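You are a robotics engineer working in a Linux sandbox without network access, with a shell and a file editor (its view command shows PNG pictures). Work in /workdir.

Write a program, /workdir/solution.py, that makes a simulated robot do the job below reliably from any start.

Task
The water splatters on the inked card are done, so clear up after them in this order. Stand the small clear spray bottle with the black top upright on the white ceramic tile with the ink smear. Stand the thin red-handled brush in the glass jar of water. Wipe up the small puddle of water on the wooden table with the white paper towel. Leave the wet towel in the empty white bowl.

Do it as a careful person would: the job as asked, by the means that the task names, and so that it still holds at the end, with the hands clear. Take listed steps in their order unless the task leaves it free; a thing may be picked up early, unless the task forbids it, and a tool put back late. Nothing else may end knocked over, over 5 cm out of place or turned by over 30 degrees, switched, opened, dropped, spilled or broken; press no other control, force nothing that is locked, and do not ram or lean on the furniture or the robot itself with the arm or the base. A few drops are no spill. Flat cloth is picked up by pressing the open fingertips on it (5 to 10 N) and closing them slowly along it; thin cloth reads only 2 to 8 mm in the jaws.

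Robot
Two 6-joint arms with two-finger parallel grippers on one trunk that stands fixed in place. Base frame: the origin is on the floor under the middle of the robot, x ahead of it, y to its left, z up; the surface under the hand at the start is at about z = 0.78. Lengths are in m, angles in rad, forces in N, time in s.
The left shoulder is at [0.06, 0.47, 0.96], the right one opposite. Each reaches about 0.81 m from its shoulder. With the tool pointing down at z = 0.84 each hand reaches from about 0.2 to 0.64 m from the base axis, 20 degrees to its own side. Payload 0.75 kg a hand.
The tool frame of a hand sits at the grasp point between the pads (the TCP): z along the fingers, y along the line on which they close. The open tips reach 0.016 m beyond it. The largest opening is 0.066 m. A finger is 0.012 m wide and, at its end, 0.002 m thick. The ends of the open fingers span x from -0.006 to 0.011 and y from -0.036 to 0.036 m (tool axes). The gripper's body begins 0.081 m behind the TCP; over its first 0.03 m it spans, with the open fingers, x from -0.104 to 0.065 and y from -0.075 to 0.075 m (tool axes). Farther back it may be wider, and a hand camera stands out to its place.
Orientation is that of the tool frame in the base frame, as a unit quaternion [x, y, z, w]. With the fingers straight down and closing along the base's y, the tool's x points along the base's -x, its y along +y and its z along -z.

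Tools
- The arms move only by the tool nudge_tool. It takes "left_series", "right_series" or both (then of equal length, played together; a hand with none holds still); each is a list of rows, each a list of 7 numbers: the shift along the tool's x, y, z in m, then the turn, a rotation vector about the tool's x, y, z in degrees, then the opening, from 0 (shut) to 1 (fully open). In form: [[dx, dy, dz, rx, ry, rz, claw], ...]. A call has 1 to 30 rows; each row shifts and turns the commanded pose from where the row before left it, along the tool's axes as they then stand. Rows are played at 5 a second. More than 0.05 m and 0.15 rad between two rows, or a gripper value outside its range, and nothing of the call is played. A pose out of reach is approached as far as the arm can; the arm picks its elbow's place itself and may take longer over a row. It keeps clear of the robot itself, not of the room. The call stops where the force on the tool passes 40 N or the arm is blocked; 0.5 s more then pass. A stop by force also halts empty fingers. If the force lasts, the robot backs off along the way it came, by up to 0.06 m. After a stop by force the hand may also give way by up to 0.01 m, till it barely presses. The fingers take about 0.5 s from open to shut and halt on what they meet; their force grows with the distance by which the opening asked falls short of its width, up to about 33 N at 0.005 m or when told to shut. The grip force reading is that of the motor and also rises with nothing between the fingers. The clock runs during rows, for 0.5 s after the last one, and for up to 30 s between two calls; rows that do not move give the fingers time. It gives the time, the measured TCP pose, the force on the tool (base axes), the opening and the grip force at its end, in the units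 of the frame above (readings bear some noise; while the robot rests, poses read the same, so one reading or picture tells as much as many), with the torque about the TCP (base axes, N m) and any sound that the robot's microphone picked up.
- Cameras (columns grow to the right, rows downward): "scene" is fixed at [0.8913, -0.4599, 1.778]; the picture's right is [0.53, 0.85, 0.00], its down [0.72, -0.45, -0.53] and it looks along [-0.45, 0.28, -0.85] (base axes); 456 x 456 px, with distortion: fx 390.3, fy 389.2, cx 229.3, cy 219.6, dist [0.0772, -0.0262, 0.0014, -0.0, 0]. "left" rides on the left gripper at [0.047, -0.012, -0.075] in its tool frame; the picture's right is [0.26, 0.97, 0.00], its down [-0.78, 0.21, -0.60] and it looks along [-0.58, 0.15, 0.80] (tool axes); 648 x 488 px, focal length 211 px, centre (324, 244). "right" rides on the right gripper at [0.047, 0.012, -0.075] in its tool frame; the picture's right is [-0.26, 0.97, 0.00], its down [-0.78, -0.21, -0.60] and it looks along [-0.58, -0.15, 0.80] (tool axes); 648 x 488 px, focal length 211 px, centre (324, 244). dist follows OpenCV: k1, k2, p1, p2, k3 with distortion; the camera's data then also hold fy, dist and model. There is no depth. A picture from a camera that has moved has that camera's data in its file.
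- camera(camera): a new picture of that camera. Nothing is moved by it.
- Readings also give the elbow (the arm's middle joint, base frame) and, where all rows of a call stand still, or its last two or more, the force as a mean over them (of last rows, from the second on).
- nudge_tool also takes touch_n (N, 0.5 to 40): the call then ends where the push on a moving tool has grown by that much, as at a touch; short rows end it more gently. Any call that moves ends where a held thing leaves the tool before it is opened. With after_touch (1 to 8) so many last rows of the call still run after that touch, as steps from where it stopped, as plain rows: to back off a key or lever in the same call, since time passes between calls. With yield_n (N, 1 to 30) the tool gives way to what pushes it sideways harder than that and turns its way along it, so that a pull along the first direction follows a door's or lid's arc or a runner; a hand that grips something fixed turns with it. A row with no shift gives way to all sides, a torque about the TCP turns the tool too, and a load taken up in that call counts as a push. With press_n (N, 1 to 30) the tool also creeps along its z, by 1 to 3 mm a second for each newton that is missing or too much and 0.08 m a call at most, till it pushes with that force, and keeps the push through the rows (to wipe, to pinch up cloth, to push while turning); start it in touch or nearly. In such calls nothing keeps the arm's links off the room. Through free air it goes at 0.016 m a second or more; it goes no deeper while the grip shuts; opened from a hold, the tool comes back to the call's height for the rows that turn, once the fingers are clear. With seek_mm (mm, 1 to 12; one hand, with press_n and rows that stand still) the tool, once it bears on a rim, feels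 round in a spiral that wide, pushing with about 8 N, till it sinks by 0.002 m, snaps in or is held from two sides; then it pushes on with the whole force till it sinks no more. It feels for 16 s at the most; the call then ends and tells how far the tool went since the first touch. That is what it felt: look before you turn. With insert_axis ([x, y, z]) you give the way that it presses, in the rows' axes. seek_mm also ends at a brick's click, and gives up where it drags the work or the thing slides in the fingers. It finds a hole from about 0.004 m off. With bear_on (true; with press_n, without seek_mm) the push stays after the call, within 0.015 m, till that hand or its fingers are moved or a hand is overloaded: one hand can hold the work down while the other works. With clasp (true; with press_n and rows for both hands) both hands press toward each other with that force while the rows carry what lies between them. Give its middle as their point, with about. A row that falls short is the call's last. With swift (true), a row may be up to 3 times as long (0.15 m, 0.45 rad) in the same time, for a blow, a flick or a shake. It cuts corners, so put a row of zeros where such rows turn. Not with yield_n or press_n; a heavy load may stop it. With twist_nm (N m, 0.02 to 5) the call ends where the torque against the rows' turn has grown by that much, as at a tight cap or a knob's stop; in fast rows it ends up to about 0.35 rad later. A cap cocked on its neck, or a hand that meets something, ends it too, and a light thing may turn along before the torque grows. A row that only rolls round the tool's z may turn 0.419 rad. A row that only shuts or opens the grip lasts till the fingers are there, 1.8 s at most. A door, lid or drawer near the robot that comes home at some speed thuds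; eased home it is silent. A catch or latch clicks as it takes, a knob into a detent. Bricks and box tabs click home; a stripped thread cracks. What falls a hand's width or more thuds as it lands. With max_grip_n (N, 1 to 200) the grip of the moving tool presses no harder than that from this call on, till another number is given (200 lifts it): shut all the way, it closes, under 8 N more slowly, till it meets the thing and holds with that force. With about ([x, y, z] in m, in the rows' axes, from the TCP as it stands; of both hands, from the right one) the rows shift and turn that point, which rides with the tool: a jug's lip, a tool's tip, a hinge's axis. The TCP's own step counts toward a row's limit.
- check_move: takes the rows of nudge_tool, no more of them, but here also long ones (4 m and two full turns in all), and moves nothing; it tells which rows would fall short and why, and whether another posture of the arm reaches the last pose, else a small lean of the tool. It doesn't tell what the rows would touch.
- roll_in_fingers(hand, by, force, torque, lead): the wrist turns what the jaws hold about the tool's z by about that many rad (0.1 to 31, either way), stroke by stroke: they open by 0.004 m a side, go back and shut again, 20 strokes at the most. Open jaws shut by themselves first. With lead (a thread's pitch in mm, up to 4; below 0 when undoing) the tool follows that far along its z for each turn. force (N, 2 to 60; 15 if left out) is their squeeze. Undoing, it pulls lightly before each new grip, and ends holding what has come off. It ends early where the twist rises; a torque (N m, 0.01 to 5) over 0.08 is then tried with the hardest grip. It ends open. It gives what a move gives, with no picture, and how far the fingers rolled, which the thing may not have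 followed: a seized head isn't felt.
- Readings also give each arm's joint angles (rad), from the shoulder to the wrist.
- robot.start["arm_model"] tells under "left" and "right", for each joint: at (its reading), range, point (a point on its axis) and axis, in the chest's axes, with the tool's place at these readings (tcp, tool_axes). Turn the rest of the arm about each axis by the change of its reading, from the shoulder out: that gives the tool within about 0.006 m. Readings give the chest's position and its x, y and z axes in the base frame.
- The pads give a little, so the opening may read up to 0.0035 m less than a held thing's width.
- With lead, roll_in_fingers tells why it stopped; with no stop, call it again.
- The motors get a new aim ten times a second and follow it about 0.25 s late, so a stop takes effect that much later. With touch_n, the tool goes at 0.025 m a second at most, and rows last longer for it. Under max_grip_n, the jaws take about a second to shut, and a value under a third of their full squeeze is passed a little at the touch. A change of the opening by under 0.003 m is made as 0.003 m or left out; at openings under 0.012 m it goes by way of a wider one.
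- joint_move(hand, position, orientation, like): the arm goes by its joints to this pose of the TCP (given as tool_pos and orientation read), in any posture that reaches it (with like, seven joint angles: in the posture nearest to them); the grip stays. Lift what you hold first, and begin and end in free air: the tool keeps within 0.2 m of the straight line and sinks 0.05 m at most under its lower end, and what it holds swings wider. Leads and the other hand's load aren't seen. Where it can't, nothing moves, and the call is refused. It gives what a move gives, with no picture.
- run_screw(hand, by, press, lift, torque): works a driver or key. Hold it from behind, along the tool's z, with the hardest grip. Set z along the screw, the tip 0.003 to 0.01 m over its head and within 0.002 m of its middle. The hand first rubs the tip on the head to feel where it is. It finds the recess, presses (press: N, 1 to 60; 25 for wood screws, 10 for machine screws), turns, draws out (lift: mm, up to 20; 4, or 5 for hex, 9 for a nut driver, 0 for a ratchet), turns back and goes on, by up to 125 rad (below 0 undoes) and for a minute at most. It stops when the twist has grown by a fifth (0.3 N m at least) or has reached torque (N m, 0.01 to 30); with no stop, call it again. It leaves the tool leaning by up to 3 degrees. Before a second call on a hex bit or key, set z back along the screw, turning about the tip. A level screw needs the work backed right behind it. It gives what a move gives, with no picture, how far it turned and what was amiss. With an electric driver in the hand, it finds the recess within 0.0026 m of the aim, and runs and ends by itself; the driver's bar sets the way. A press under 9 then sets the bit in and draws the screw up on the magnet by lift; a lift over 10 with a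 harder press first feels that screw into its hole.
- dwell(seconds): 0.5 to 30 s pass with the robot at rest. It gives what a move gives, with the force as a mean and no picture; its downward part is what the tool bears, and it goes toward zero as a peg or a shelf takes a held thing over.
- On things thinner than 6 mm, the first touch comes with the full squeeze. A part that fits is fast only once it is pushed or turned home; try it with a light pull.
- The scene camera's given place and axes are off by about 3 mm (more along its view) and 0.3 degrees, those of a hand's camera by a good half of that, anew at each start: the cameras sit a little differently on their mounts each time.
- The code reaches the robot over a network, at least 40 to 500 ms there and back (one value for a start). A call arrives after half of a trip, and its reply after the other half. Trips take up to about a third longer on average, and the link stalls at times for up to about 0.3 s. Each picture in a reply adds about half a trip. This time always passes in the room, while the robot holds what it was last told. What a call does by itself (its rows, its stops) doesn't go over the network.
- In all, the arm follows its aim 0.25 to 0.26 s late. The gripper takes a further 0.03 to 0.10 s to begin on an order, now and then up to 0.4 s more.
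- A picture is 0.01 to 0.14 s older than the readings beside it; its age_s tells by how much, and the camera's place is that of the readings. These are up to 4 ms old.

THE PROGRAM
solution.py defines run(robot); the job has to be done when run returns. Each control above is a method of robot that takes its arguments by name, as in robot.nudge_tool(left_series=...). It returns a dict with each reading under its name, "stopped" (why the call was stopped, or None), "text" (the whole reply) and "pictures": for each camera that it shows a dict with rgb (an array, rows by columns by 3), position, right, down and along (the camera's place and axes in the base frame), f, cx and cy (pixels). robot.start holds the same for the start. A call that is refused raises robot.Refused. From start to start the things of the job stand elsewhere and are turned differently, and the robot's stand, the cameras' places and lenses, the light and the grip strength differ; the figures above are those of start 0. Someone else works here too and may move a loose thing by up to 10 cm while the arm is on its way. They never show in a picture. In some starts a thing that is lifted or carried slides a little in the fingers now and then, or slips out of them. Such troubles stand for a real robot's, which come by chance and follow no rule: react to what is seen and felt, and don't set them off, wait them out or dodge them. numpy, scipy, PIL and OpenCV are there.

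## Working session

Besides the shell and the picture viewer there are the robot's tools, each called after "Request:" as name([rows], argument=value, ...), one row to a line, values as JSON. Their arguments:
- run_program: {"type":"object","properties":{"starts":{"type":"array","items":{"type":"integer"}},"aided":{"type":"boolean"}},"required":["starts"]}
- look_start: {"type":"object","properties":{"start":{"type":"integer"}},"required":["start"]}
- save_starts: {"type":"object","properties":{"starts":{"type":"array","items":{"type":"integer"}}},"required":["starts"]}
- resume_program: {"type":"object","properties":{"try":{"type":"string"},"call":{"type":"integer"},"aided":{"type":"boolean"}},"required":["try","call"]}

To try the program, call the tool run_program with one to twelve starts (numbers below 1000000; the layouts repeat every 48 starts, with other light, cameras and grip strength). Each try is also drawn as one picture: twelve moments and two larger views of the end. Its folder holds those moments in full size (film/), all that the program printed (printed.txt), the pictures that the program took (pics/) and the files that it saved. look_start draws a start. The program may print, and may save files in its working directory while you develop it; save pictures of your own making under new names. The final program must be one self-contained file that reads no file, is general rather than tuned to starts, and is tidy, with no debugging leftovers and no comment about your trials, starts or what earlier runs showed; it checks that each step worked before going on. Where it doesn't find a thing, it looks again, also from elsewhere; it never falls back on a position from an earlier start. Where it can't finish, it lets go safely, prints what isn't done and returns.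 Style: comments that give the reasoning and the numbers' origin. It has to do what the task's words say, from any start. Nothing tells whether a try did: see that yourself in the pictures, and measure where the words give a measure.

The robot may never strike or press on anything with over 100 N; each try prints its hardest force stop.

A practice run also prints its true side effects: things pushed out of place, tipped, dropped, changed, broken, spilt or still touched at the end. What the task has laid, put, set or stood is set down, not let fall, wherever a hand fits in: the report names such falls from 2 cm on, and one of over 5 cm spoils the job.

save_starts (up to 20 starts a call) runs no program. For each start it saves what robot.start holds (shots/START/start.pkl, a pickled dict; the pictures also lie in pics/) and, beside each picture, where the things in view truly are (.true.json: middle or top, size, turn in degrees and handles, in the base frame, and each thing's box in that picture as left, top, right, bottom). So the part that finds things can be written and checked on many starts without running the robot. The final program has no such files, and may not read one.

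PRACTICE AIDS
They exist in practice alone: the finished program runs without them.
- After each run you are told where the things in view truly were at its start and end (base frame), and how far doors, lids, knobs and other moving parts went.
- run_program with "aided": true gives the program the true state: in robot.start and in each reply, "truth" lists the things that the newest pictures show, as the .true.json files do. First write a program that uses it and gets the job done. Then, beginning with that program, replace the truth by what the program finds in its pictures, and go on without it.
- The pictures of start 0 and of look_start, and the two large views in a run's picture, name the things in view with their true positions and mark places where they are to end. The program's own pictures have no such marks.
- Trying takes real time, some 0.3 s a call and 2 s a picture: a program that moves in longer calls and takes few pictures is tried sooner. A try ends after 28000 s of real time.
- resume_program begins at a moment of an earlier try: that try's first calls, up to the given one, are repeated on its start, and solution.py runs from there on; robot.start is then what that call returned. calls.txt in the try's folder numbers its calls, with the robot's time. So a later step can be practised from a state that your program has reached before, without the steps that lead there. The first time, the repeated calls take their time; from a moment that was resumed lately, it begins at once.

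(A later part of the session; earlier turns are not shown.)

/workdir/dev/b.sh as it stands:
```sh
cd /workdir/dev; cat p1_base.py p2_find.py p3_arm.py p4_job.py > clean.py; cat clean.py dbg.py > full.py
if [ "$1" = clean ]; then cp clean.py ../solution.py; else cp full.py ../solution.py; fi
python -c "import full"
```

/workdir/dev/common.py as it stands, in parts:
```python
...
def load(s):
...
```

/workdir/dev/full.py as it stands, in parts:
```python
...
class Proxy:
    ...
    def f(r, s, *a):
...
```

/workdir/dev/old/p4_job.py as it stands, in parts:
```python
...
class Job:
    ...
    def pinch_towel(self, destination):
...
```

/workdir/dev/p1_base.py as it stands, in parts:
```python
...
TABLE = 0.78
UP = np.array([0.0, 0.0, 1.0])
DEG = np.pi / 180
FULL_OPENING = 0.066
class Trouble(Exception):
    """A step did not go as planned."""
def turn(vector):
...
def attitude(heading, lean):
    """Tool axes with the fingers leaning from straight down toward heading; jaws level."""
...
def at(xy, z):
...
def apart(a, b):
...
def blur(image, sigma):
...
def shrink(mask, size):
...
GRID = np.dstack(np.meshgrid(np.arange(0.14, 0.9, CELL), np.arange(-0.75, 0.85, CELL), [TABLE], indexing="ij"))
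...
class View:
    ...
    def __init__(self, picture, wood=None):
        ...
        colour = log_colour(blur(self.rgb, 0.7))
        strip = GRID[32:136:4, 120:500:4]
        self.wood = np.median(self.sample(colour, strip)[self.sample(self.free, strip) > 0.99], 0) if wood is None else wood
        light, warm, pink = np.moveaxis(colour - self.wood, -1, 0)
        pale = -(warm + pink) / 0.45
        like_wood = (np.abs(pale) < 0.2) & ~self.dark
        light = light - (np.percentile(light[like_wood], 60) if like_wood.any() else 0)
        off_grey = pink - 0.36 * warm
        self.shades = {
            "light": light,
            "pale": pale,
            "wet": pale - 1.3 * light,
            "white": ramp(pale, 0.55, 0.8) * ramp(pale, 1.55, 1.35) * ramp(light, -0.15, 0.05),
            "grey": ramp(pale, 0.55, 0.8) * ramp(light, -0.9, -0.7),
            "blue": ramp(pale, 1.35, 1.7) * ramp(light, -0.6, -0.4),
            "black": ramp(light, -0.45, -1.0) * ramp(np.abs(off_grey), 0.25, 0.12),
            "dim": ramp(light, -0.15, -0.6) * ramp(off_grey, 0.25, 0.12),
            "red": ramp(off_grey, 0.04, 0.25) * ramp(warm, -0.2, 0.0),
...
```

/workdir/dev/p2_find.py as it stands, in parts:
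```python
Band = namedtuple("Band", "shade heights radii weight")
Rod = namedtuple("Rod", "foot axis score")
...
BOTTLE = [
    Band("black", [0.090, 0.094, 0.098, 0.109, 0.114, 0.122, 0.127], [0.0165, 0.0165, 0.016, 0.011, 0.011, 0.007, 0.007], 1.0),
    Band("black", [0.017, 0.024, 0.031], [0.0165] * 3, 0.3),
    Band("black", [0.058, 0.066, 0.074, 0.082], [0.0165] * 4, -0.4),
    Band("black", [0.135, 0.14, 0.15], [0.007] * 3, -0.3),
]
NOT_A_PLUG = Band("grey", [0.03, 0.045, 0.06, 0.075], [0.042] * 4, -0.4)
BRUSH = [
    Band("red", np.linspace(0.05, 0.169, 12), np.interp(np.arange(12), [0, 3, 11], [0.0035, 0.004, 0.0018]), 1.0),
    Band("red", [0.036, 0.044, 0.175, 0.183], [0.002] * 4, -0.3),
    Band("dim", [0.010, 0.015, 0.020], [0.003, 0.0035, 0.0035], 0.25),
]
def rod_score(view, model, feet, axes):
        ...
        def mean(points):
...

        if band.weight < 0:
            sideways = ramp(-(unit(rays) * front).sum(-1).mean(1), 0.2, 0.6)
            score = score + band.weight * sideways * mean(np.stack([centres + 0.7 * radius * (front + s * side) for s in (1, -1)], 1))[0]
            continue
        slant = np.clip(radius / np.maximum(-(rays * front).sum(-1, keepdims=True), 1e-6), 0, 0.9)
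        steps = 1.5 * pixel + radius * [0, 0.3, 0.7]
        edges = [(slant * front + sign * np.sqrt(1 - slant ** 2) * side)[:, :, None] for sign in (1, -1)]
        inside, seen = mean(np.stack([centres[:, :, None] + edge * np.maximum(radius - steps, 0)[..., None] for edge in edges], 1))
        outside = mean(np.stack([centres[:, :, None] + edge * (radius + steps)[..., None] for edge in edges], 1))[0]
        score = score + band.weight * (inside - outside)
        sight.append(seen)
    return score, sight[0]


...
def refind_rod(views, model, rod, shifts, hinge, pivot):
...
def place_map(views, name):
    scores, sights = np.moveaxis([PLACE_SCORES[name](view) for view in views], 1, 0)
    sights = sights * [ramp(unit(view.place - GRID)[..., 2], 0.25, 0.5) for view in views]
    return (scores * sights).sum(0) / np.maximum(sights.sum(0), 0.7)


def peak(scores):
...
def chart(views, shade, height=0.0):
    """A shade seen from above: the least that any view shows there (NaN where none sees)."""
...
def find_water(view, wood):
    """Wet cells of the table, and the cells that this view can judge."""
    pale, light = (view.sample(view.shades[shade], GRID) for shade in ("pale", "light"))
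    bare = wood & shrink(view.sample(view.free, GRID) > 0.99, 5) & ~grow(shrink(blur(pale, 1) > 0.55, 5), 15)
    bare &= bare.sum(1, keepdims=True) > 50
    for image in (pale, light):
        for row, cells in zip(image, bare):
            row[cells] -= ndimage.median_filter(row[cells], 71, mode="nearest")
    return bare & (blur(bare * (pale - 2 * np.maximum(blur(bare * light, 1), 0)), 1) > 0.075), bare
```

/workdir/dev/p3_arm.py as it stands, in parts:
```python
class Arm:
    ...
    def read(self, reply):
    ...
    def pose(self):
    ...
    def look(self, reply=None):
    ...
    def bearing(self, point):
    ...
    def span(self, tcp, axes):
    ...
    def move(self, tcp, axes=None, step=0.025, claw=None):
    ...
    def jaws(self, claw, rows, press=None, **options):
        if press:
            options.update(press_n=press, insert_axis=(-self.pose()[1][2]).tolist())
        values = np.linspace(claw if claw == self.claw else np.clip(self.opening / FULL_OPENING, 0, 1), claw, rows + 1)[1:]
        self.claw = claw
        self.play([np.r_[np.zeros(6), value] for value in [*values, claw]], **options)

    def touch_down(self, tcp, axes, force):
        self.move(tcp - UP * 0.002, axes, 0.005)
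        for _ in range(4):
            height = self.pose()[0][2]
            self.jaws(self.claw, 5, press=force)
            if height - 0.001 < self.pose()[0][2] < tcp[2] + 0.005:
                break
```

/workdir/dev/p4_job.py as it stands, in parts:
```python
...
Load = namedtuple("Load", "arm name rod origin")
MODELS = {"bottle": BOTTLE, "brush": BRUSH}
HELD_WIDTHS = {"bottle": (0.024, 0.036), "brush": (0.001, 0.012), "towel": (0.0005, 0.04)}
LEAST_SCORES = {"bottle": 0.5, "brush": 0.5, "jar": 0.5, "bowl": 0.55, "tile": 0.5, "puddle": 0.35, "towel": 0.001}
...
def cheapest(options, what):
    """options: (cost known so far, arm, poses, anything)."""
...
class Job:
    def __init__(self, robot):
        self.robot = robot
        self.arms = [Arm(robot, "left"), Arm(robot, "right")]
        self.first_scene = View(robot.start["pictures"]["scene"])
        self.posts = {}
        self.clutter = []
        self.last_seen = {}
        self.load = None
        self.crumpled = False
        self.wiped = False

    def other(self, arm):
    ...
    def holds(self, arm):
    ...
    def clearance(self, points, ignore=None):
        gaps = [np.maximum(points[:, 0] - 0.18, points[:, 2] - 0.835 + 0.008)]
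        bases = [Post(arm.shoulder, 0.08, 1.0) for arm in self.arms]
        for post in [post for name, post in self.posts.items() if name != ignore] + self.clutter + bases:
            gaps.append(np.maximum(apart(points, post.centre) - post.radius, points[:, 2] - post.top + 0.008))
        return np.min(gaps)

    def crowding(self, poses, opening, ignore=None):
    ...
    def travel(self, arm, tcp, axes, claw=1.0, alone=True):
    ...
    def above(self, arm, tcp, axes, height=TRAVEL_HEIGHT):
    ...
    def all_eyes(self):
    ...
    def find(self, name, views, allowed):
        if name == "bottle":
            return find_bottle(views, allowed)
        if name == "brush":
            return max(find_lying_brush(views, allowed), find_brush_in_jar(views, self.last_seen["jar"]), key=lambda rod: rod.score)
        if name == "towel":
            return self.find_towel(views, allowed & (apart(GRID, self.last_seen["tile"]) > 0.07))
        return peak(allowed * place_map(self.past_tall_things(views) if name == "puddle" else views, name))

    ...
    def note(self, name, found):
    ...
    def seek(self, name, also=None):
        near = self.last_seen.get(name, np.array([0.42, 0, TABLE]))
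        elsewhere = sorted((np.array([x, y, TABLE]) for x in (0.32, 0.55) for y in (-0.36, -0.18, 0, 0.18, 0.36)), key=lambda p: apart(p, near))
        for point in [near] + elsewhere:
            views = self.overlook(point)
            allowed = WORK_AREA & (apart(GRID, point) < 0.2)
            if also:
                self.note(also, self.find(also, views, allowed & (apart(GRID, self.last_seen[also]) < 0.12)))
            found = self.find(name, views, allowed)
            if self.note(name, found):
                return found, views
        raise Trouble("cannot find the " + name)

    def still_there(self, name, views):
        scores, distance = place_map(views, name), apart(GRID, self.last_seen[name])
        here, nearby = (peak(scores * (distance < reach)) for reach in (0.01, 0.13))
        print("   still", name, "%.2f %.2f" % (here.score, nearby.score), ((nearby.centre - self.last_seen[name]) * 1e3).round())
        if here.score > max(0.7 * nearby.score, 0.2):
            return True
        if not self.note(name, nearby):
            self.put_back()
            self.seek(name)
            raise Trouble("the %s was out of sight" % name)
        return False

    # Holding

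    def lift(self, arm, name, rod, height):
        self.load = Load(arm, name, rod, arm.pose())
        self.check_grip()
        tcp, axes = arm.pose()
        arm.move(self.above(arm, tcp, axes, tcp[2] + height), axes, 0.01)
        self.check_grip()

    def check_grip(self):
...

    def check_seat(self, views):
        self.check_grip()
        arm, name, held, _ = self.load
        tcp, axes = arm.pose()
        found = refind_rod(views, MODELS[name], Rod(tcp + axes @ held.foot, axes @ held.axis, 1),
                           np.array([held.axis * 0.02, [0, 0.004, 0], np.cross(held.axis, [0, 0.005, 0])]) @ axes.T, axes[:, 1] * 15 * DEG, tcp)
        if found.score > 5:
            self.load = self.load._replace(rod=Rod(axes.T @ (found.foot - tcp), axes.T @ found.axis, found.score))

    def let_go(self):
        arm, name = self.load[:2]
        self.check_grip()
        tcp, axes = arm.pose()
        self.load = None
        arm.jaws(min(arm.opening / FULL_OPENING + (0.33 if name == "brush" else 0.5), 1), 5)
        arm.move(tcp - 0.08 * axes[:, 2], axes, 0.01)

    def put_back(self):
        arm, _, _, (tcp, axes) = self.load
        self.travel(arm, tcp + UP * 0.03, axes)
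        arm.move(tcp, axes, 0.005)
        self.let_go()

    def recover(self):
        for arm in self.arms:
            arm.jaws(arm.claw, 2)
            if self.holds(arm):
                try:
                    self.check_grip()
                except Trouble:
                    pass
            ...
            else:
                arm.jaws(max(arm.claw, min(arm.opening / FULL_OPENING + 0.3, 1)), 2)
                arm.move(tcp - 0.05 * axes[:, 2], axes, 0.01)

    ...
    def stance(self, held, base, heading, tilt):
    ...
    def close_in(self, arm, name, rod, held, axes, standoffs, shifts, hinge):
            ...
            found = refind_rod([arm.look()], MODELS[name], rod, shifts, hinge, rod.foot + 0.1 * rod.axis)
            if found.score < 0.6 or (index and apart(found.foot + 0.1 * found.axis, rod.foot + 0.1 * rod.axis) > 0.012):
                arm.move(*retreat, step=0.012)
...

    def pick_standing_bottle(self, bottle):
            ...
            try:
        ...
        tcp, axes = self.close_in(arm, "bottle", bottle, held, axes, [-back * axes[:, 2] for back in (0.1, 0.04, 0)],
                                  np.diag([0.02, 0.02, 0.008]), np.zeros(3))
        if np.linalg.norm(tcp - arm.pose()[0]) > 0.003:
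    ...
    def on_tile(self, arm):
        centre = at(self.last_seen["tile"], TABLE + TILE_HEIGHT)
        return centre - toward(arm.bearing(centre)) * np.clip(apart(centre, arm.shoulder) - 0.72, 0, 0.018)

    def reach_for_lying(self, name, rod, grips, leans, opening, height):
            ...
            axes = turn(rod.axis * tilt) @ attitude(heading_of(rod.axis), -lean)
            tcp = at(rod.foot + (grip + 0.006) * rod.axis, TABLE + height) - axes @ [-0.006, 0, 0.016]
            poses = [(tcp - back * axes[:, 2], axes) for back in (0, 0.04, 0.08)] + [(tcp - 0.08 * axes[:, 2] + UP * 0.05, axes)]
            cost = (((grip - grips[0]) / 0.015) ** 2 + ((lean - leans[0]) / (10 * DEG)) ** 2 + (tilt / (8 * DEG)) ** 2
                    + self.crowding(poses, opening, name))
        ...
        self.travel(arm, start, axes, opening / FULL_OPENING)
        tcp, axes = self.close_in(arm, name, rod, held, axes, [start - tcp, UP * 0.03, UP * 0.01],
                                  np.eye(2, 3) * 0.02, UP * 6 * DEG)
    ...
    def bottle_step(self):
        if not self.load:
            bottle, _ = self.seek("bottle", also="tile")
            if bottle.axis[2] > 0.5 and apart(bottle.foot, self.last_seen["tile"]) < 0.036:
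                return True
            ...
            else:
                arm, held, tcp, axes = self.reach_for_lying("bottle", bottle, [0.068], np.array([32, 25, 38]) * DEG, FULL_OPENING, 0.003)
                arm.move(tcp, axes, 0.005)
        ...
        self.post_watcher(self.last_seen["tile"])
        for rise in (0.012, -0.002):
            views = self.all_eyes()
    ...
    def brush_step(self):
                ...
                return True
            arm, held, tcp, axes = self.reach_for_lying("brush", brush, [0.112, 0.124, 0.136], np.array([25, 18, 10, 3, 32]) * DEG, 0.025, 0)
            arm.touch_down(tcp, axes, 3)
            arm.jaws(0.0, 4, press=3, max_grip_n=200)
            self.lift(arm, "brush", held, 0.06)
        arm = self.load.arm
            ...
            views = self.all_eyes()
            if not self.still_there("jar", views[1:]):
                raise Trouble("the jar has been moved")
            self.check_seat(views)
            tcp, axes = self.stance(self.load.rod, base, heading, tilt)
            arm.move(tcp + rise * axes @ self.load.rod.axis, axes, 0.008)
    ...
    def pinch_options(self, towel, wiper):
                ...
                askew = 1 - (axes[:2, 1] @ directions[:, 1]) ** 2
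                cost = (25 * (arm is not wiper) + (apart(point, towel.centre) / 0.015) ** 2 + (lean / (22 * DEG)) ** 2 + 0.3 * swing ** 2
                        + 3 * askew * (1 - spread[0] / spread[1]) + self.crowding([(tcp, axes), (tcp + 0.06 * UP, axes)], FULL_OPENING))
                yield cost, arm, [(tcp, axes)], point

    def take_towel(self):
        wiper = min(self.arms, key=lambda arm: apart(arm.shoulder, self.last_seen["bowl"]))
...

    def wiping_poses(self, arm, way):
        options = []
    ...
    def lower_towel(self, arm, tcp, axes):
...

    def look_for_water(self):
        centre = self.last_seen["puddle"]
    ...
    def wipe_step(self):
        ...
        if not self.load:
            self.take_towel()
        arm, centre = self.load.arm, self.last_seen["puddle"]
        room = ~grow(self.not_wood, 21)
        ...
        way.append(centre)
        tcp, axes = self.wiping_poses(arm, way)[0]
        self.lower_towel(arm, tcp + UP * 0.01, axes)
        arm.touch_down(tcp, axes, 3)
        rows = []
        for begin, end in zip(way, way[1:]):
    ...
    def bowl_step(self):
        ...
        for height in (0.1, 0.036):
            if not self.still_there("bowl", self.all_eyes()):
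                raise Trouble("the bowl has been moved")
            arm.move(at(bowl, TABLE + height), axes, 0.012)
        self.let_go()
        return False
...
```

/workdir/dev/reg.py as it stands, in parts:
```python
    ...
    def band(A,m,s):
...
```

```bash
cd /workdir/dev; cat > ed.py <<'E'
class F:
    def __init__(s,p): s.p=p; s.s=open(p).read()
    def __enter__(s): return s
    def __exit__(s,t,*a):
        if t is None: open(s.p,'w').write(s.s)
    def r(s,a,b):
        assert s.s.count(a)==1,(s.s.count(a),a); s.s=s.s.replace(a,b)
    def cut(s,a,b,new):
        i=s.s.index(a); j=s.s.index(b,i+1) if b else len(s.s); s.s=s.s[:i]+new+s.s[j:]
E
python - <<'E'
from ed import F
with F('p1_base.py') as f:
    f.r('''        self.shades = {
''','''        slope = np.sqrt(np.hypot(*np.gradient(light)) ** 2 + 0.15 * np.hypot(*np.gradient(pale)) ** 2)
        self.shades = {
            "edge": blur(slope / (blur(slope, 3) + 0.015), 0.8) / 2,
''')
with F('p2_find.py') as f:
    f.r('NOT_A_PLUG = ','HELD_BOTTLE = [BOTTLE[0]._replace(weight=0.4), Band("edge", np.linspace(0.005, 0.06, 14), [0.016] * 14, 1.0)]\nNOT_A_PLUG = ')
    f.r('''        inside, seen = mean(''','''        if band.shade == "edge":
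            score = score + band.weight * mean(np.stack([centres + edge[:, :, 0] * radius for edge in edges], 1))[0]
            continue
        inside, seen = mean(''')
    f.r('''    return (scores * sights).sum(0) / np.maximum(sights.sum(0), 0.7)

''','''    return (scores * sights).sum(0) / np.maximum(sights.sum(0), 0.7), sights.sum(0)

''')
    f.cut('''    for image in (pale, light):''',None,'''
    def excess(image, window):
        result = np.zeros_like(image)
        for row in np.flatnonzero(bare.any(1)):
            values = image[row, bare[row]]
            result[row, bare[row]] = values - ndimage.median_filter(values, window, mode="nearest")
        return blur(result, 1)

    broad, small = (excess(pale, window) - 2 * np.maximum(excess(light, window), 0) for window in (71, 25))
    return bare & ((broad > 0.11) | (small > 0.06)), bare
''')
with F('p3_arm.py') as f:
    f.r("for value in [*values, claw]]","for value in [*values[values * FULL_OPENING > 0.012], claw, claw]]")
    f.r("claw, rows + 1)[1:]","claw, rows + 1)[1:-1]")
    f.cut("    def touch_down(",None,'''    def touch_down(self, force):
        for index in range(5):
            height = self.pose()[0][2]
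            self.jaws(self.claw, 4, press=force)
            if index and self.pose()[0][2] > height - 0.0007:
                return
        raise Trouble("the fingertips do not meet the table")
''')
with F('p4_job.py') as f:
    f.r('MODELS = {"bottle": BOTTLE, "brush": BRUSH}','MODELS = {"bottle": BOTTLE, "brush": BRUSH}\nCLEAR_SCORES = {"jar": 0.55, "bowl": 0.65, "tile": 0.78}')
    f.r('else views, name))','else views, name)[0])')
    f.r('''self.note(also, self.find(also, views, allowed & (apart(GRID, self.last_seen[also]) < 0.12)))''','''self.revise(also, views)''')
    f.cut('    def still_there(','    # Holding','''    def revise(self, name, views):
        """Follow a tile, jar or bowl that may have been moved; False if it is seen to be gone."""
        (scores, sight), distance = place_map(views, name), apart(GRID, self.last_seen[name])
        here, nearby = (peak(scores * (distance < reach)) for reach in (0.01, 0.13))
        print("   still", name, "%.2f %.2f sight %.2f" % (here.score, nearby.score, sight[distance < 0.01].mean()), ((nearby.centre - self.last_seen[name]) * 1e3).round())
        gone = sight[distance < 0.01].mean() > 0.6 and here.score < max(0.7 * nearby.score, 0.25)
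        if gone or (nearby.score > CLEAR_SCORES[name] and name != "jar") or here.score == nearby.score > CLEAR_SCORES[name]:
            return self.note(name, nearby)
        return True

    def check_goal(self, name, views):
        before = self.last_seen[name]
        if not self.revise(name, views):
            self.put_back()
            self.seek(name)
            raise Trouble("the %s had to be looked for" % name)
        if apart(before, self.last_seen[name]) > 0.015:
            raise Trouble("the %s has been moved" % name)

''')
    f.cut('    def check_seat(','    def let_go(','''    def check_seat(self, views, model, blur_angle):
        self.check_grip()
        arm, _, held, _ = self.load
        tcp, axes = arm.pose()
        shifts = np.array([held.axis * 0.022, [0, 0.004, 0], np.cross(held.axis, [0, 0.005, 0])])
        found = refind_rod(views, model, Rod(tcp + axes @ held.foot, axes @ held.axis, 1), shifts @ axes.T, axes[:, 1] * 24 * DEG, tcp)
        if found.score > 0.55:
            angle = np.arcsin(np.cross(held.axis, found.axis @ axes)[1])
            slide = (found.foot - tcp) @ found.axis - held.foot @ held.axis
            rotation = turn([0, angle - np.clip(angle, -blur_angle, blur_angle), 0])
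            foot = held.foot + (slide - np.clip(slide, -0.006, 0.006)) * held.axis
            self.load = self.load._replace(rod=Rod(rotation @ foot, rotation @ held.axis, found.score))

''')
    f.r('''                arm.jaws(max(arm.claw, min(arm.opening / FULL_OPENING + 0.3, 1)), 2)
''','''                if arm.claw == 0 and arm.opening > 0.0005:
                    arm.jaws(min(arm.opening / FULL_OPENING + 0.2, 1), 2)
''')
    f.r("np.diag([0.02, 0.02, 0.008]), np.zeros(3))","np.diag([0.02, 0.02, 0.003]), np.zeros(3))")
    f.r("rod.foot + 0.1 * rod.axis) > 0.012)","rod.foot + 0.1 * rod.axis) > 0.015)")
    f.r("- 0.72, 0, 0.018)","- 0.74, 0, 0.01)")
    f.r('''TABLE + height) - axes @ [-0.006, 0, 0.016]
''','''TABLE + height) - axes @ [-0.006, 0, 0.016]
            tcp -= axes[:, 2] * np.tan(abs(tilt)) * (opening / 2 + 0.004)
''')
    f.r("UP * 0.03, UP * 0.01]","UP * 0.03, UP * 0.006]")
    f.r("FULL_OPENING, 0.003)","FULL_OPENING, 0.005)")
    f.cut('        for rise in (0.012, -0.002):','        self.let_go()','''        for rise in (0.018, 0.004):
            views = self.all_eyes()
            self.check_goal("tile", views)
            self.check_seat(views[:1], HELD_BOTTLE, 5 * DEG)
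            tcp, axes = self.stance(self.load.rod, self.on_tile(arm), heading, 0)
            arm.move(tcp + UP * rise, axes, 0.004)
        arm.touch_down(2)
''')
    f.r('''[25, 18, 10, 3, 32]''','''[25, 18, 10, 3, -5, 32]''')
    f.r('''            arm.touch_down(tcp, axes, 3)
            arm.jaws(0.0, 4, press=3, max_grip_n=200)
''','''            arm.jaws(0.21, 2)
            arm.touch_down(3)
            arm.jaws(0.0, 1, press=3, max_grip_n=200)
            held = held._replace(foot=held.foot + (tcp - arm.pose()[0]) @ axes * [1, 0, 1])
''')
    f.r('''            if not self.still_there("jar", views[1:]):
                raise Trouble("the jar has been moved")
            self.check_seat(views)
            tcp, axes = self.stance(self.load.rod, base, heading, tilt)''','''            self.check_goal("jar", views[1:])
            self.check_seat(views, BRUSH, 2 * DEG)
            tcp, axes = self.stance(self.load.rod, at(self.last_seen["jar"], base[2]), heading, tilt)''')
    f.r("np.maximum(points[:, 0] - 0.18, points[:, 2] - 0.835 + 0.008)","np.maximum(points[:, 0] - 0.18, points[:, 2] - 0.835) + 0.008")
    f.r("25 * (arm is not wiper)","(25 if self.soaked else 2) * (arm is not wiper)")
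    f.r("+ 3 * askew","+ 4 * askew")
    f.r("        self.wiped = False\n","        self.soaked = False\n        self.wiped = False\n")
    f.cut('    def take_towel(','    def wiping_poses(','''    def pinch_towel(self, wiper):
        towel, _ = self.seek("towel")
        arm, [(tcp, axes)], point = cheapest(self.pinch_options(towel, wiper), "pinch the towel")
        self.travel(arm, tcp + 0.07 * UP, axes)
        arm.move(tcp + 0.012 * UP, axes, 0.008)
        paper = chart([arm.look()], "grey", 0.004)[shrink(towel.mask, 7) & (apart(GRID, point) < 0.08)]
        print("   paper", np.nanmean(paper), np.isfinite(paper).mean())
        arm.touch_down(6)
        arm.jaws(0.0, 10, press=6, max_grip_n=200)
        self.crumpled = True
        self.lift(arm, "towel", None, 0.18)

    def take_towel(self):
        wiper = min(self.arms, key=lambda arm: apart(arm.shoulder, self.last_seen["bowl"]))
        for _ in range(3):
            if not self.load:
                self.pinch_towel(wiper)
            if self.holds(wiper) and self.soaked:
                return
            self.lower_towel([self.last_seen["puddle"]])
            self.let_go()
            self.soaked = True
        raise Trouble("the towel is out of the wiping hand's reach")

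''')
    f.cut('    def wiping_poses(','    def look_for_water(','''    def lower_towel(self, way):
        arm, options = self.load.arm, []
        pinched_lean = np.arccos(-self.load.origin[1][2, 2])
        for lean, swing in itertools.product(np.array([0, 12, 24, 34]) * DEG, np.array([0, 30, -30, 60, -60]) * DEG):
            axes = attitude(arm.bearing(way[0]) + swing, lean)
            poses = [(point - axes @ [0.011, 0, 0.016] + UP * 0.002, axes) for point in way]
            by_reach = sorted(poses, key=lambda pose: arm.span(*pose))
            cost = ((lean - pinched_lean) / (20 * DEG)) ** 2 + swing ** 2 + self.crowding(poses, 0.005)
            options.append((cost, arm, [poses[0], by_reach[0], by_reach[-1]], None))
        tcp, axes = cheapest(options, "wipe")[1][0]
        self.travel(arm, self.above(arm, tcp, axes), axes)
        arm.move(tcp + UP * 0.01, axes, 0.012)

''')
    f.r('''        if not self.load:
            self.take_towel()
        arm, centre''','''        self.take_towel()
        arm, centre''')
    f.r('''        tcp, axes = self.wiping_poses(arm, way)[0]
        self.lower_towel(arm, tcp + UP * 0.01, axes)
        arm.touch_down(tcp, axes, 3)
''','''        self.lower_towel(way)
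        arm.touch_down(3)
        tcp, axes = arm.pose()
''')
    f.r('''            if not self.still_there("bowl", self.all_eyes()):
                raise Trouble("the bowl has been moved")
            arm.move(at(bowl, TABLE + height), axes, 0.012)
''','''            self.check_goal("bowl", self.all_eyes())
            arm.move(at(self.last_seen["bowl"], TABLE + height) - 0.008 * axes[:, 0], axes, 0.012)
''')
E
sh b.sh; grep -n "def jaws" -A8 p3_arm.py
```

```text
161:    def jaws(self, claw, rows, press=None, **options):
162-        if press:
163-            options.update(press_n=press, insert_axis=(-self.pose()[1][2]).tolist())
164-        values = np.linspace(claw if claw == self.claw else np.clip(self.opening / FULL_OPENING, 0, 1), claw, rows + 1)[1:-1]
165-        self.claw = claw
166-        self.play([np.r_[np.zeros(6), value] for value in [*values[values * FULL_OPENING > 0.012], claw, claw]], **options)
167-
168-    def touch_down(self, force):
169-        for index in range(5):
```

Request:
run_program(starts=[11,21,17,18,19,20,22,24], aided=true)

```text
start 11: the program ran to its end; ended at 404 s after 206 calls; force stops 0; side effects: none; picture: runs/015_start11/film.png
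truly, at the start (base frame, m): mister bottle middle [0.42, 0.0, 0.831], turned -90.0 degrees; palette tile middle [0.656, -0.094, 0.783], turned 60.0 degrees; round brush middle [0.291, -0.375, 0.784], turned 13.0 degrees; water jar middle [0.382, -0.122, 0.823], turned 78.0 degrees; paper towel middle [0.62, 0.096, 0.784], its own corners [[0.525, 0.174, 0.785], [0.512, 0.037, 0.784], [0.716, 0.017, 0.785], [0.729, 0.154, 0.787]], 100% lying open; water dish middle [0.367, 0.5, 0.803], turned -19.0 degrees; spray button middle [0.42, 0.0, 0.904], slid to -0.0 (shut 0.0, open 0.006); spray top middle [0.42, 0.0, 0.843], turned -90.0 degrees
truly, at the end (base frame, m): mister bottle middle [0.42, 0.0, 0.831], turned -90.0 degrees; palette tile middle [0.656, -0.094, 0.783], turned 60.0 degrees; round brush middle [0.37, -0.106, 0.86], turned -77.0 degrees; water jar middle [0.382, -0.122, 0.823], turned 78.0 degrees; paper towel middle [0.376, 0.501, 0.802], its own corners [[0.353, 0.439, 0.793], [0.413, 0.503, 0.79], [0.434, 0.547, 0.819], [0.365, 0.563, 0.785]], 29% lying open; water dish middle [0.367, 0.5, 0.803], turned -19.0 degrees; spray button middle [0.42, 0.0, 0.904], slid to -0.0 (shut 0.0, open 0.006); spray top middle [0.42, 0.0, 0.843], turned -90.0 degrees
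truly, parts that move: spray button slides from 0 (shut) to 6 (open) mm: -0 at the start, -0 to -0 on the way, -0 at the end; heat tool switch slides from 0 (shut) to 12 (open) mm: 0 at the start, 0 to 0 on the way, 0 at the end

start 21: the program ran to its end; ended at 366 s after 157 calls; force stops 0; side effects: none; picture: runs/015_start21/film.png
truly, at the start (base frame, m): mister bottle middle [0.42, 0.05, 0.831], turned -90.0 degrees; palette tile middle [0.635, -0.057, 0.783], turned -141.0 degrees; round brush middle [0.247, -0.15, 0.784], turned 55.0 degrees; water jar middle [0.37, -0.042, 0.823], turned 138.0 degrees; paper towel middle [0.62, 0.146, 0.784], its own corners [[0.525, 0.224, 0.785], [0.512, 0.087, 0.784], [0.716, 0.068, 0.785], [0.729, 0.205, 0.787]], 100% lying open; water dish middle [0.309, 0.449, 0.803], turned -124.0 degrees; spray button middle [0.42, 0.05, 0.904], slid to -0.0 (shut 0.0, open 0.006); spray top middle [0.42, 0.05, 0.843], turned -90.0 degrees; heat tool switch middle [0.65, -0.18, 0.834], slid to 0.0 (shut 0.0, open 0.012)
truly, at the end (base frame, m): mister bottle middle [0.62, -0.044, 0.838], turned -12.0 degrees; palette tile middle [0.635, -0.057, 0.783], turned -141.0 degrees; round brush middle [0.389, -0.043, 0.859], turned -174.0 degrees; water jar middle [0.37, -0.042, 0.823], turned 138.0 degrees; paper towel middle [0.306, 0.433, 0.8], its own corners [[0.263, 0.389, 0.834], [0.356, 0.401, 0.804], [0.355, 0.5, 0.813], [0.25, 0.455, 0.785]], 34% lying open; water dish middle [0.309, 0.449, 0.803], turned -124.0 degrees
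truly, parts that move: spray button slides from 0 (shut) to 6 (open) mm: -0 at the start, -0 to -0 on the way, -0 at the end; heat tool switch slides from 0 (shut) to 12 (open) mm: 0 at the start, 0 to 0 on the way, 0 at the end; embossing press lever turns from -18 (shut) to 0 (open) degrees: -18 at the start, -18 to -18 on the way, -18 at the end

start 17: the program ran to its end; ended at 435 s after 219 calls; force stops 0; side effects: none; picture: runs/015_start17/film.png
truly, at the start (base frame, m): mister bottle middle [0.42, 0.0, 0.831], turned -90.0 degrees; palette tile middle [0.66, -0.11, 0.783], turned 59.0 degrees; round brush middle [0.285, -0.345, 0.784], turned -98.0 degrees; water jar middle [0.353, -0.1, 0.823], turned -150.0 degrees; paper towel middle [0.62, 0.096, 0.784], its own corners [[0.525, 0.174, 0.785], [0.512, 0.037, 0.784], [0.716, 0.018, 0.785], [0.729, 0.155, 0.787]], 100% lying open; water dish middle [0.354, 0.488, 0.803], turned -88.0 degrees; spray button middle [0.42, 0.0, 0.904], slid to -0.0 (shut 0.0, open 0.006); spray top middle [0.42, 0.0, 0.843], turned -90.0 degrees
truly, at the end (base frame, m): mister bottle middle [0.655, -0.101, 0.838], turned -29.0 degrees; palette tile middle [0.66, -0.11, 0.783], turned 59.0 degrees; round brush middle [0.372, -0.099, 0.859], turned -164.0 degrees; water jar middle [0.353, -0.1, 0.823], turned -150.0 degrees; paper towel middle [0.341, 0.477, 0.804], its own corners [[0.337, 0.428, 0.836], [0.371, 0.489, 0.792], [0.4, 0.535, 0.803], [0.312, 0.529, 0.794]], 27% lying open; water dish middle [0.354, 0.488, 0.803], turned -88.0 degrees
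truly, parts that move: spray button slides from 0 (shut) to 6 (open) mm: -0 at the start, -0 to -0 on the way, -0 at the end; heat tool switch slides from 0 (shut) to 12 (open) mm: 0 at the start, 0 to 0 on the way, 0 at the end; embossing press lever turns from -18 (shut) to 0 (open) degrees: -18 at the start, -18 to -18 on the way, -18 at the end

start 18: the program ran to its end; ended at 329 s after 163 calls; force stops 0; side effects: none; picture: runs/015_start18/film.png
truly, at the start (base frame, m): mister bottle middle [0.42, 0.0, 0.831], turned -90.0 degrees; palette tile middle [0.6, -0.116, 0.783], turned 29.0 degrees; round brush middle [0.325, -0.171, 0.784], turned -71.0 degrees; water jar middle [0.458, -0.099, 0.823], turned 105.0 degrees; paper towel middle [0.62, 0.096, 0.784], its own corners [[0.525, 0.174, 0.785], [0.512, 0.037, 0.784], [0.716, 0.018, 0.785], [0.729, 0.155, 0.787]], 100% lying open; water dish middle [0.337, 0.49, 0.803], turned -153.0 degrees; spray button middle [0.42, 0.0, 0.904], slid to -0.0 (shut 0.0, open 0.006); spray top middle [0.42, 0.0, 0.843], turned -90.0 degrees
truly, at the end (base frame, m): mister bottle middle [0.599, -0.114, 0.838], turned -40.0 degrees; palette tile middle [0.6, -0.116, 0.783], turned 29.0 degrees; round brush middle [0.467, -0.083, 0.859], turned -114.0 degrees; water jar middle [0.458, -0.099, 0.823], turned 105.0 degrees; paper towel middle [0.324, 0.482, 0.802], its own corners [[0.367, 0.419, 0.845], [0.376, 0.463, 0.796], [0.351, 0.548, 0.805], [0.302, 0.511, 0.785]], 30% lying open; water dish middle [0.337, 0.49, 0.803], turned -153.0 degrees
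truly, parts that move: spray button slides from 0 (shut) to 6 (open) mm: -0 at the start, -0 to -0 on the way, -0 at the end; heat tool switch slides from 0 (shut) to 12 (open) mm: 0 at the start, 0 to 0 on the way, 0 at the end; embossing press lever turns from -18 (shut) to 0 (open) degrees: -18 at the start, -18 to -18 on the way, -18 at the end

start 19: the program ran to its end; ended at 412 s after 177 calls; force stops 0; side effects: none; picture: runs/015_start19/film.png
truly, at the start (base frame, m): mister bottle middle [0.42, 0.0, 0.831], turned -90.0 degrees; palette tile middle [0.683, -0.131, 0.783], turned 2.0 degrees; round brush middle [0.408, -0.289, 0.784], turned 110.0 degrees; water jar middle [0.47, -0.1, 0.823], turned 130.0 degrees; paper towel middle [0.62, 0.096, 0.784], its own corners [[0.525, 0.174, 0.785], [0.512, 0.037, 0.784], [0.716, 0.018, 0.785], [0.729, 0.155, 0.787]], 100% lying open; water dish middle [0.318, 0.356, 0.803], turned 170.0 degrees; spray button middle [0.42, 0.0, 0.904], slid to -0.0 (shut 0.0, open 0.006); spray top middle [0.42, 0.0, 0.843], turned -90.0 degrees; card offcut middle [0.566, 0.437, 0.783], its own corners [[0.578, 0.481, 0.783], [0.522, 0.425, 0.783], [0.554, 0.393, 0.783], [0.61, 0.45, 0.783]], 100% lying open
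truly, at the end (base frame, m): mister bottle middle [0.678, -0.122, 0.838], turned -75.0 degrees; palette tile middle [0.683, -0.131, 0.783], turned 2.0 degrees; round brush middle [0.475, -0.082, 0.859], turned -114.0 degrees; water jar middle [0.47, -0.1, 0.823], turned 130.0 degrees; paper towel middle [0.312, 0.341, 0.797], its own corners [[0.272, 0.313, 0.791], [0.336, 0.326, 0.835], [0.376, 0.336, 0.785], [0.299, 0.381, 0.785]], 20% lying open; water dish middle [0.318, 0.356, 0.803], turned 170.0 degrees
truly, parts that move: spray button slides from 0 (shut) to 6 (open) mm: -0 at the start, -0 to -0 on the way, -0 at the end; heat tool switch slides from 0 (shut) to 12 (open) mm: 0 at the start, 0 to 0 on the way, 0 at the end; embossing press lever turns from -18 (shut) to 0 (open) degrees: -18 at the start, -18 to -18 on the way, -18 at the end

start 20: the program ran to its end; ended at 399 s after 189 calls; force stops 0; side effects: none; picture: runs/015_start20/film.png
truly, at the start (base frame, m): mister bottle middle [0.42, 0.0, 0.831], turned -90.0 degrees; palette tile middle [0.581, -0.085, 0.783], turned -76.0 degrees; round brush middle [0.357, -0.345, 0.784], turned -78.0 degrees; water jar middle [0.447, -0.177, 0.823], turned -67.0 degrees; paper towel middle [0.62, 0.096, 0.784], its own corners [[0.525, 0.174, 0.785], [0.512, 0.037, 0.784], [0.716, 0.017, 0.785], [0.729, 0.154, 0.787]], 100% lying open; water dish middle [0.305, 0.5, 0.803], turned -168.0 degrees; spray button middle [0.42, 0.0, 0.904], slid to -0.0 (shut 0.0, open 0.006); spray top middle [0.42, 0.0, 0.843], turned -90.0 degrees; heat tool switch middle [0.65, -0.23, 0.834], slid to 0.0 (shut 0.0, open 0.012); heat tool middle [0.687, -0.23, 0.805], turned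 -90.0 degrees
truly, at the end (base frame, m): mister bottle middle [0.565, -0.079, 0.838], turned -117.0 degrees; palette tile middle [0.581, -0.085, 0.783], turned -76.0 degrees; round brush middle [0.45, -0.158, 0.86], turned -120.0 degrees; water jar middle [0.447, -0.177, 0.823], turned -67.0 degrees; paper towel middle [0.311, 0.494, 0.797], its own corners [[0.288, 0.428, 0.829], [0.358, 0.491, 0.785], [0.373, 0.523, 0.823], [0.296, 0.518, 0.801]], 24% lying open; water dish middle [0.305, 0.5, 0.803], turned -168.0 degrees
truly, parts that move: spray button slides from 0 (shut) to 6 (open) mm: -0 at the start, -0 to -0 on the way, -0 at the end; heat tool switch slides from 0 (shut) to 12 (open) mm: 0 at the start, 0 to 0 on the way, 0 at the end; embossing press lever turns from -18 (shut) to 0 (open) degrees: -18 at the start, -18 to -18 on the way, -18 at the end

start 22: the program ran to its end; ended at 387 s after 161 calls; force stops 0; side effects: none; picture: runs/015_start22/film.png
truly, at the start (base frame, m): mister bottle middle [0.42, -0.05, 0.831], turned -90.0 degrees; palette tile middle [0.711, -0.159, 0.783], turned 99.0 degrees; round brush middle [0.346, -0.432, 0.784], turned 122.0 degrees; water jar middle [0.411, -0.194, 0.823], turned -166.0 degrees; paper towel middle [0.62, 0.046, 0.784], its own corners [[0.525, 0.124, 0.785], [0.512, -0.013, 0.784], [0.716, -0.033, 0.785], [0.729, 0.104, 0.787]], 100% lying open; water dish middle [0.313, 0.341, 0.803], turned -140.0 degrees; spray button middle [0.42, -0.05, 0.904], slid to -0.0 (shut 0.0, open 0.006); spray top middle [0.42, -0.05, 0.843], turned -90.0 degrees; heat tool switch middle [0.65, -0.28, 0.834], slid to 0.0 (shut 0.0, open 0.012); heat tool middle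 [0.687, -0.28, 0.805], turned -90.0 degrees; card offcut middle [0.566, 0.387, 0.783], its own corners [[0.579, 0.431, 0.783], [0.522, 0.375, 0.783], [0.554, 0.343, 0.783], [0.61, 0.4, 0.783]], 100% lying open
truly, at the end (base frame, m): mister bottle middle [0.705, -0.148, 0.838], turned -88.0 degrees; palette tile middle [0.711, -0.159, 0.783], turned 99.0 degrees; round brush middle [0.43, -0.194, 0.859], turned -179.0 degrees; water jar middle [0.411, -0.194, 0.823], turned -166.0 degrees; paper towel middle [0.311, 0.332, 0.796], its own corners [[0.265, 0.29, 0.817], [0.341, 0.282, 0.798], [0.371, 0.353, 0.818], [0.3, 0.342, 0.809]], 27% lying open; water dish middle [0.313, 0.341, 0.803], turned -140.0 degrees
truly, parts that move: spray button slides from 0 (shut) to 6 (open) mm: -0 at the start, -0 to -0 on the way, -0 at the end; heat tool switch slides from 0 (shut) to 12 (open) mm: 0 at the start, 0 to 0 on the way, 0 at the end; embossing press lever turns from -18 (shut) to 0 (open) degrees: -18 at the start, -18 to -18 on the way, -18 at the end

start 24: the program ran to its end; ended at 335 s after 159 calls; force stops 0; side effects: none; picture: runs/015_start24/film.png
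truly, at the start (base frame, m): mister bottle middle [0.42, -0.05, 0.831], turned -90.0 degrees; palette tile middle [0.723, -0.143, 0.783], turned -43.0 degrees; round brush middle [0.385, -0.411, 0.784], turned 165.0 degrees; water jar middle [0.417, -0.317, 0.823], turned -163.0 degrees; paper towel middle [0.62, 0.046, 0.784], its own corners [[0.525, 0.124, 0.785], [0.512, -0.013, 0.784], [0.716, -0.032, 0.785], [0.729, 0.105, 0.787]], 100% lying open; water dish middle [0.353, 0.456, 0.803], turned 75.0 degrees; spray button middle [0.42, -0.05, 0.904], slid to -0.0 (shut 0.0, open 0.006); spray top middle [0.42, -0.05, 0.843], turned -90.0 degrees; heat tool switch middle [0.65, -0.28, 0.834], slid to 0.0 (shut 0.0, open 0.012); card offcut middle [0.566, 0.387, 0.783], its own corners [[0.578, 0.431, 0.783], [0.522, 0.375, 0.783], [0.554, 0.343, 0.783], [0.61, 0.4, 0.783]], 100% lying open
truly, at the end (base frame, m): mister bottle middle [0.704, -0.14, 0.838], turned -160.0 degrees; palette tile middle [0.723, -0.143, 0.783], turned -43.0 degrees; round brush middle [0.424, -0.299, 0.859], turned -120.0 degrees; water jar middle [0.417, -0.317, 0.823], turned -163.0 degrees; paper towel middle [0.347, 0.463, 0.796], its own corners [[0.327, 0.413, 0.809], [0.388, 0.473, 0.785], [0.375, 0.52, 0.807], [0.31, 0.478, 0.785]], 26% lying open; water dish middle [0.353, 0.456, 0.803], turned 75.0 degrees
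truly, parts that move: spray button slides from 0 (shut) to 6 (open) mm: -0 at the start, -0 to -0 on the way, -0 at the end; heat tool switch slides from 0 (shut) to 12 (open) mm: 0 at the start, 0 to 0 on the way, 0 at the end; embossing press lever turns from -18 (shut) to 0 (open) degrees: -18 at the start, -18 to -18 on the way, -18 at the end
```

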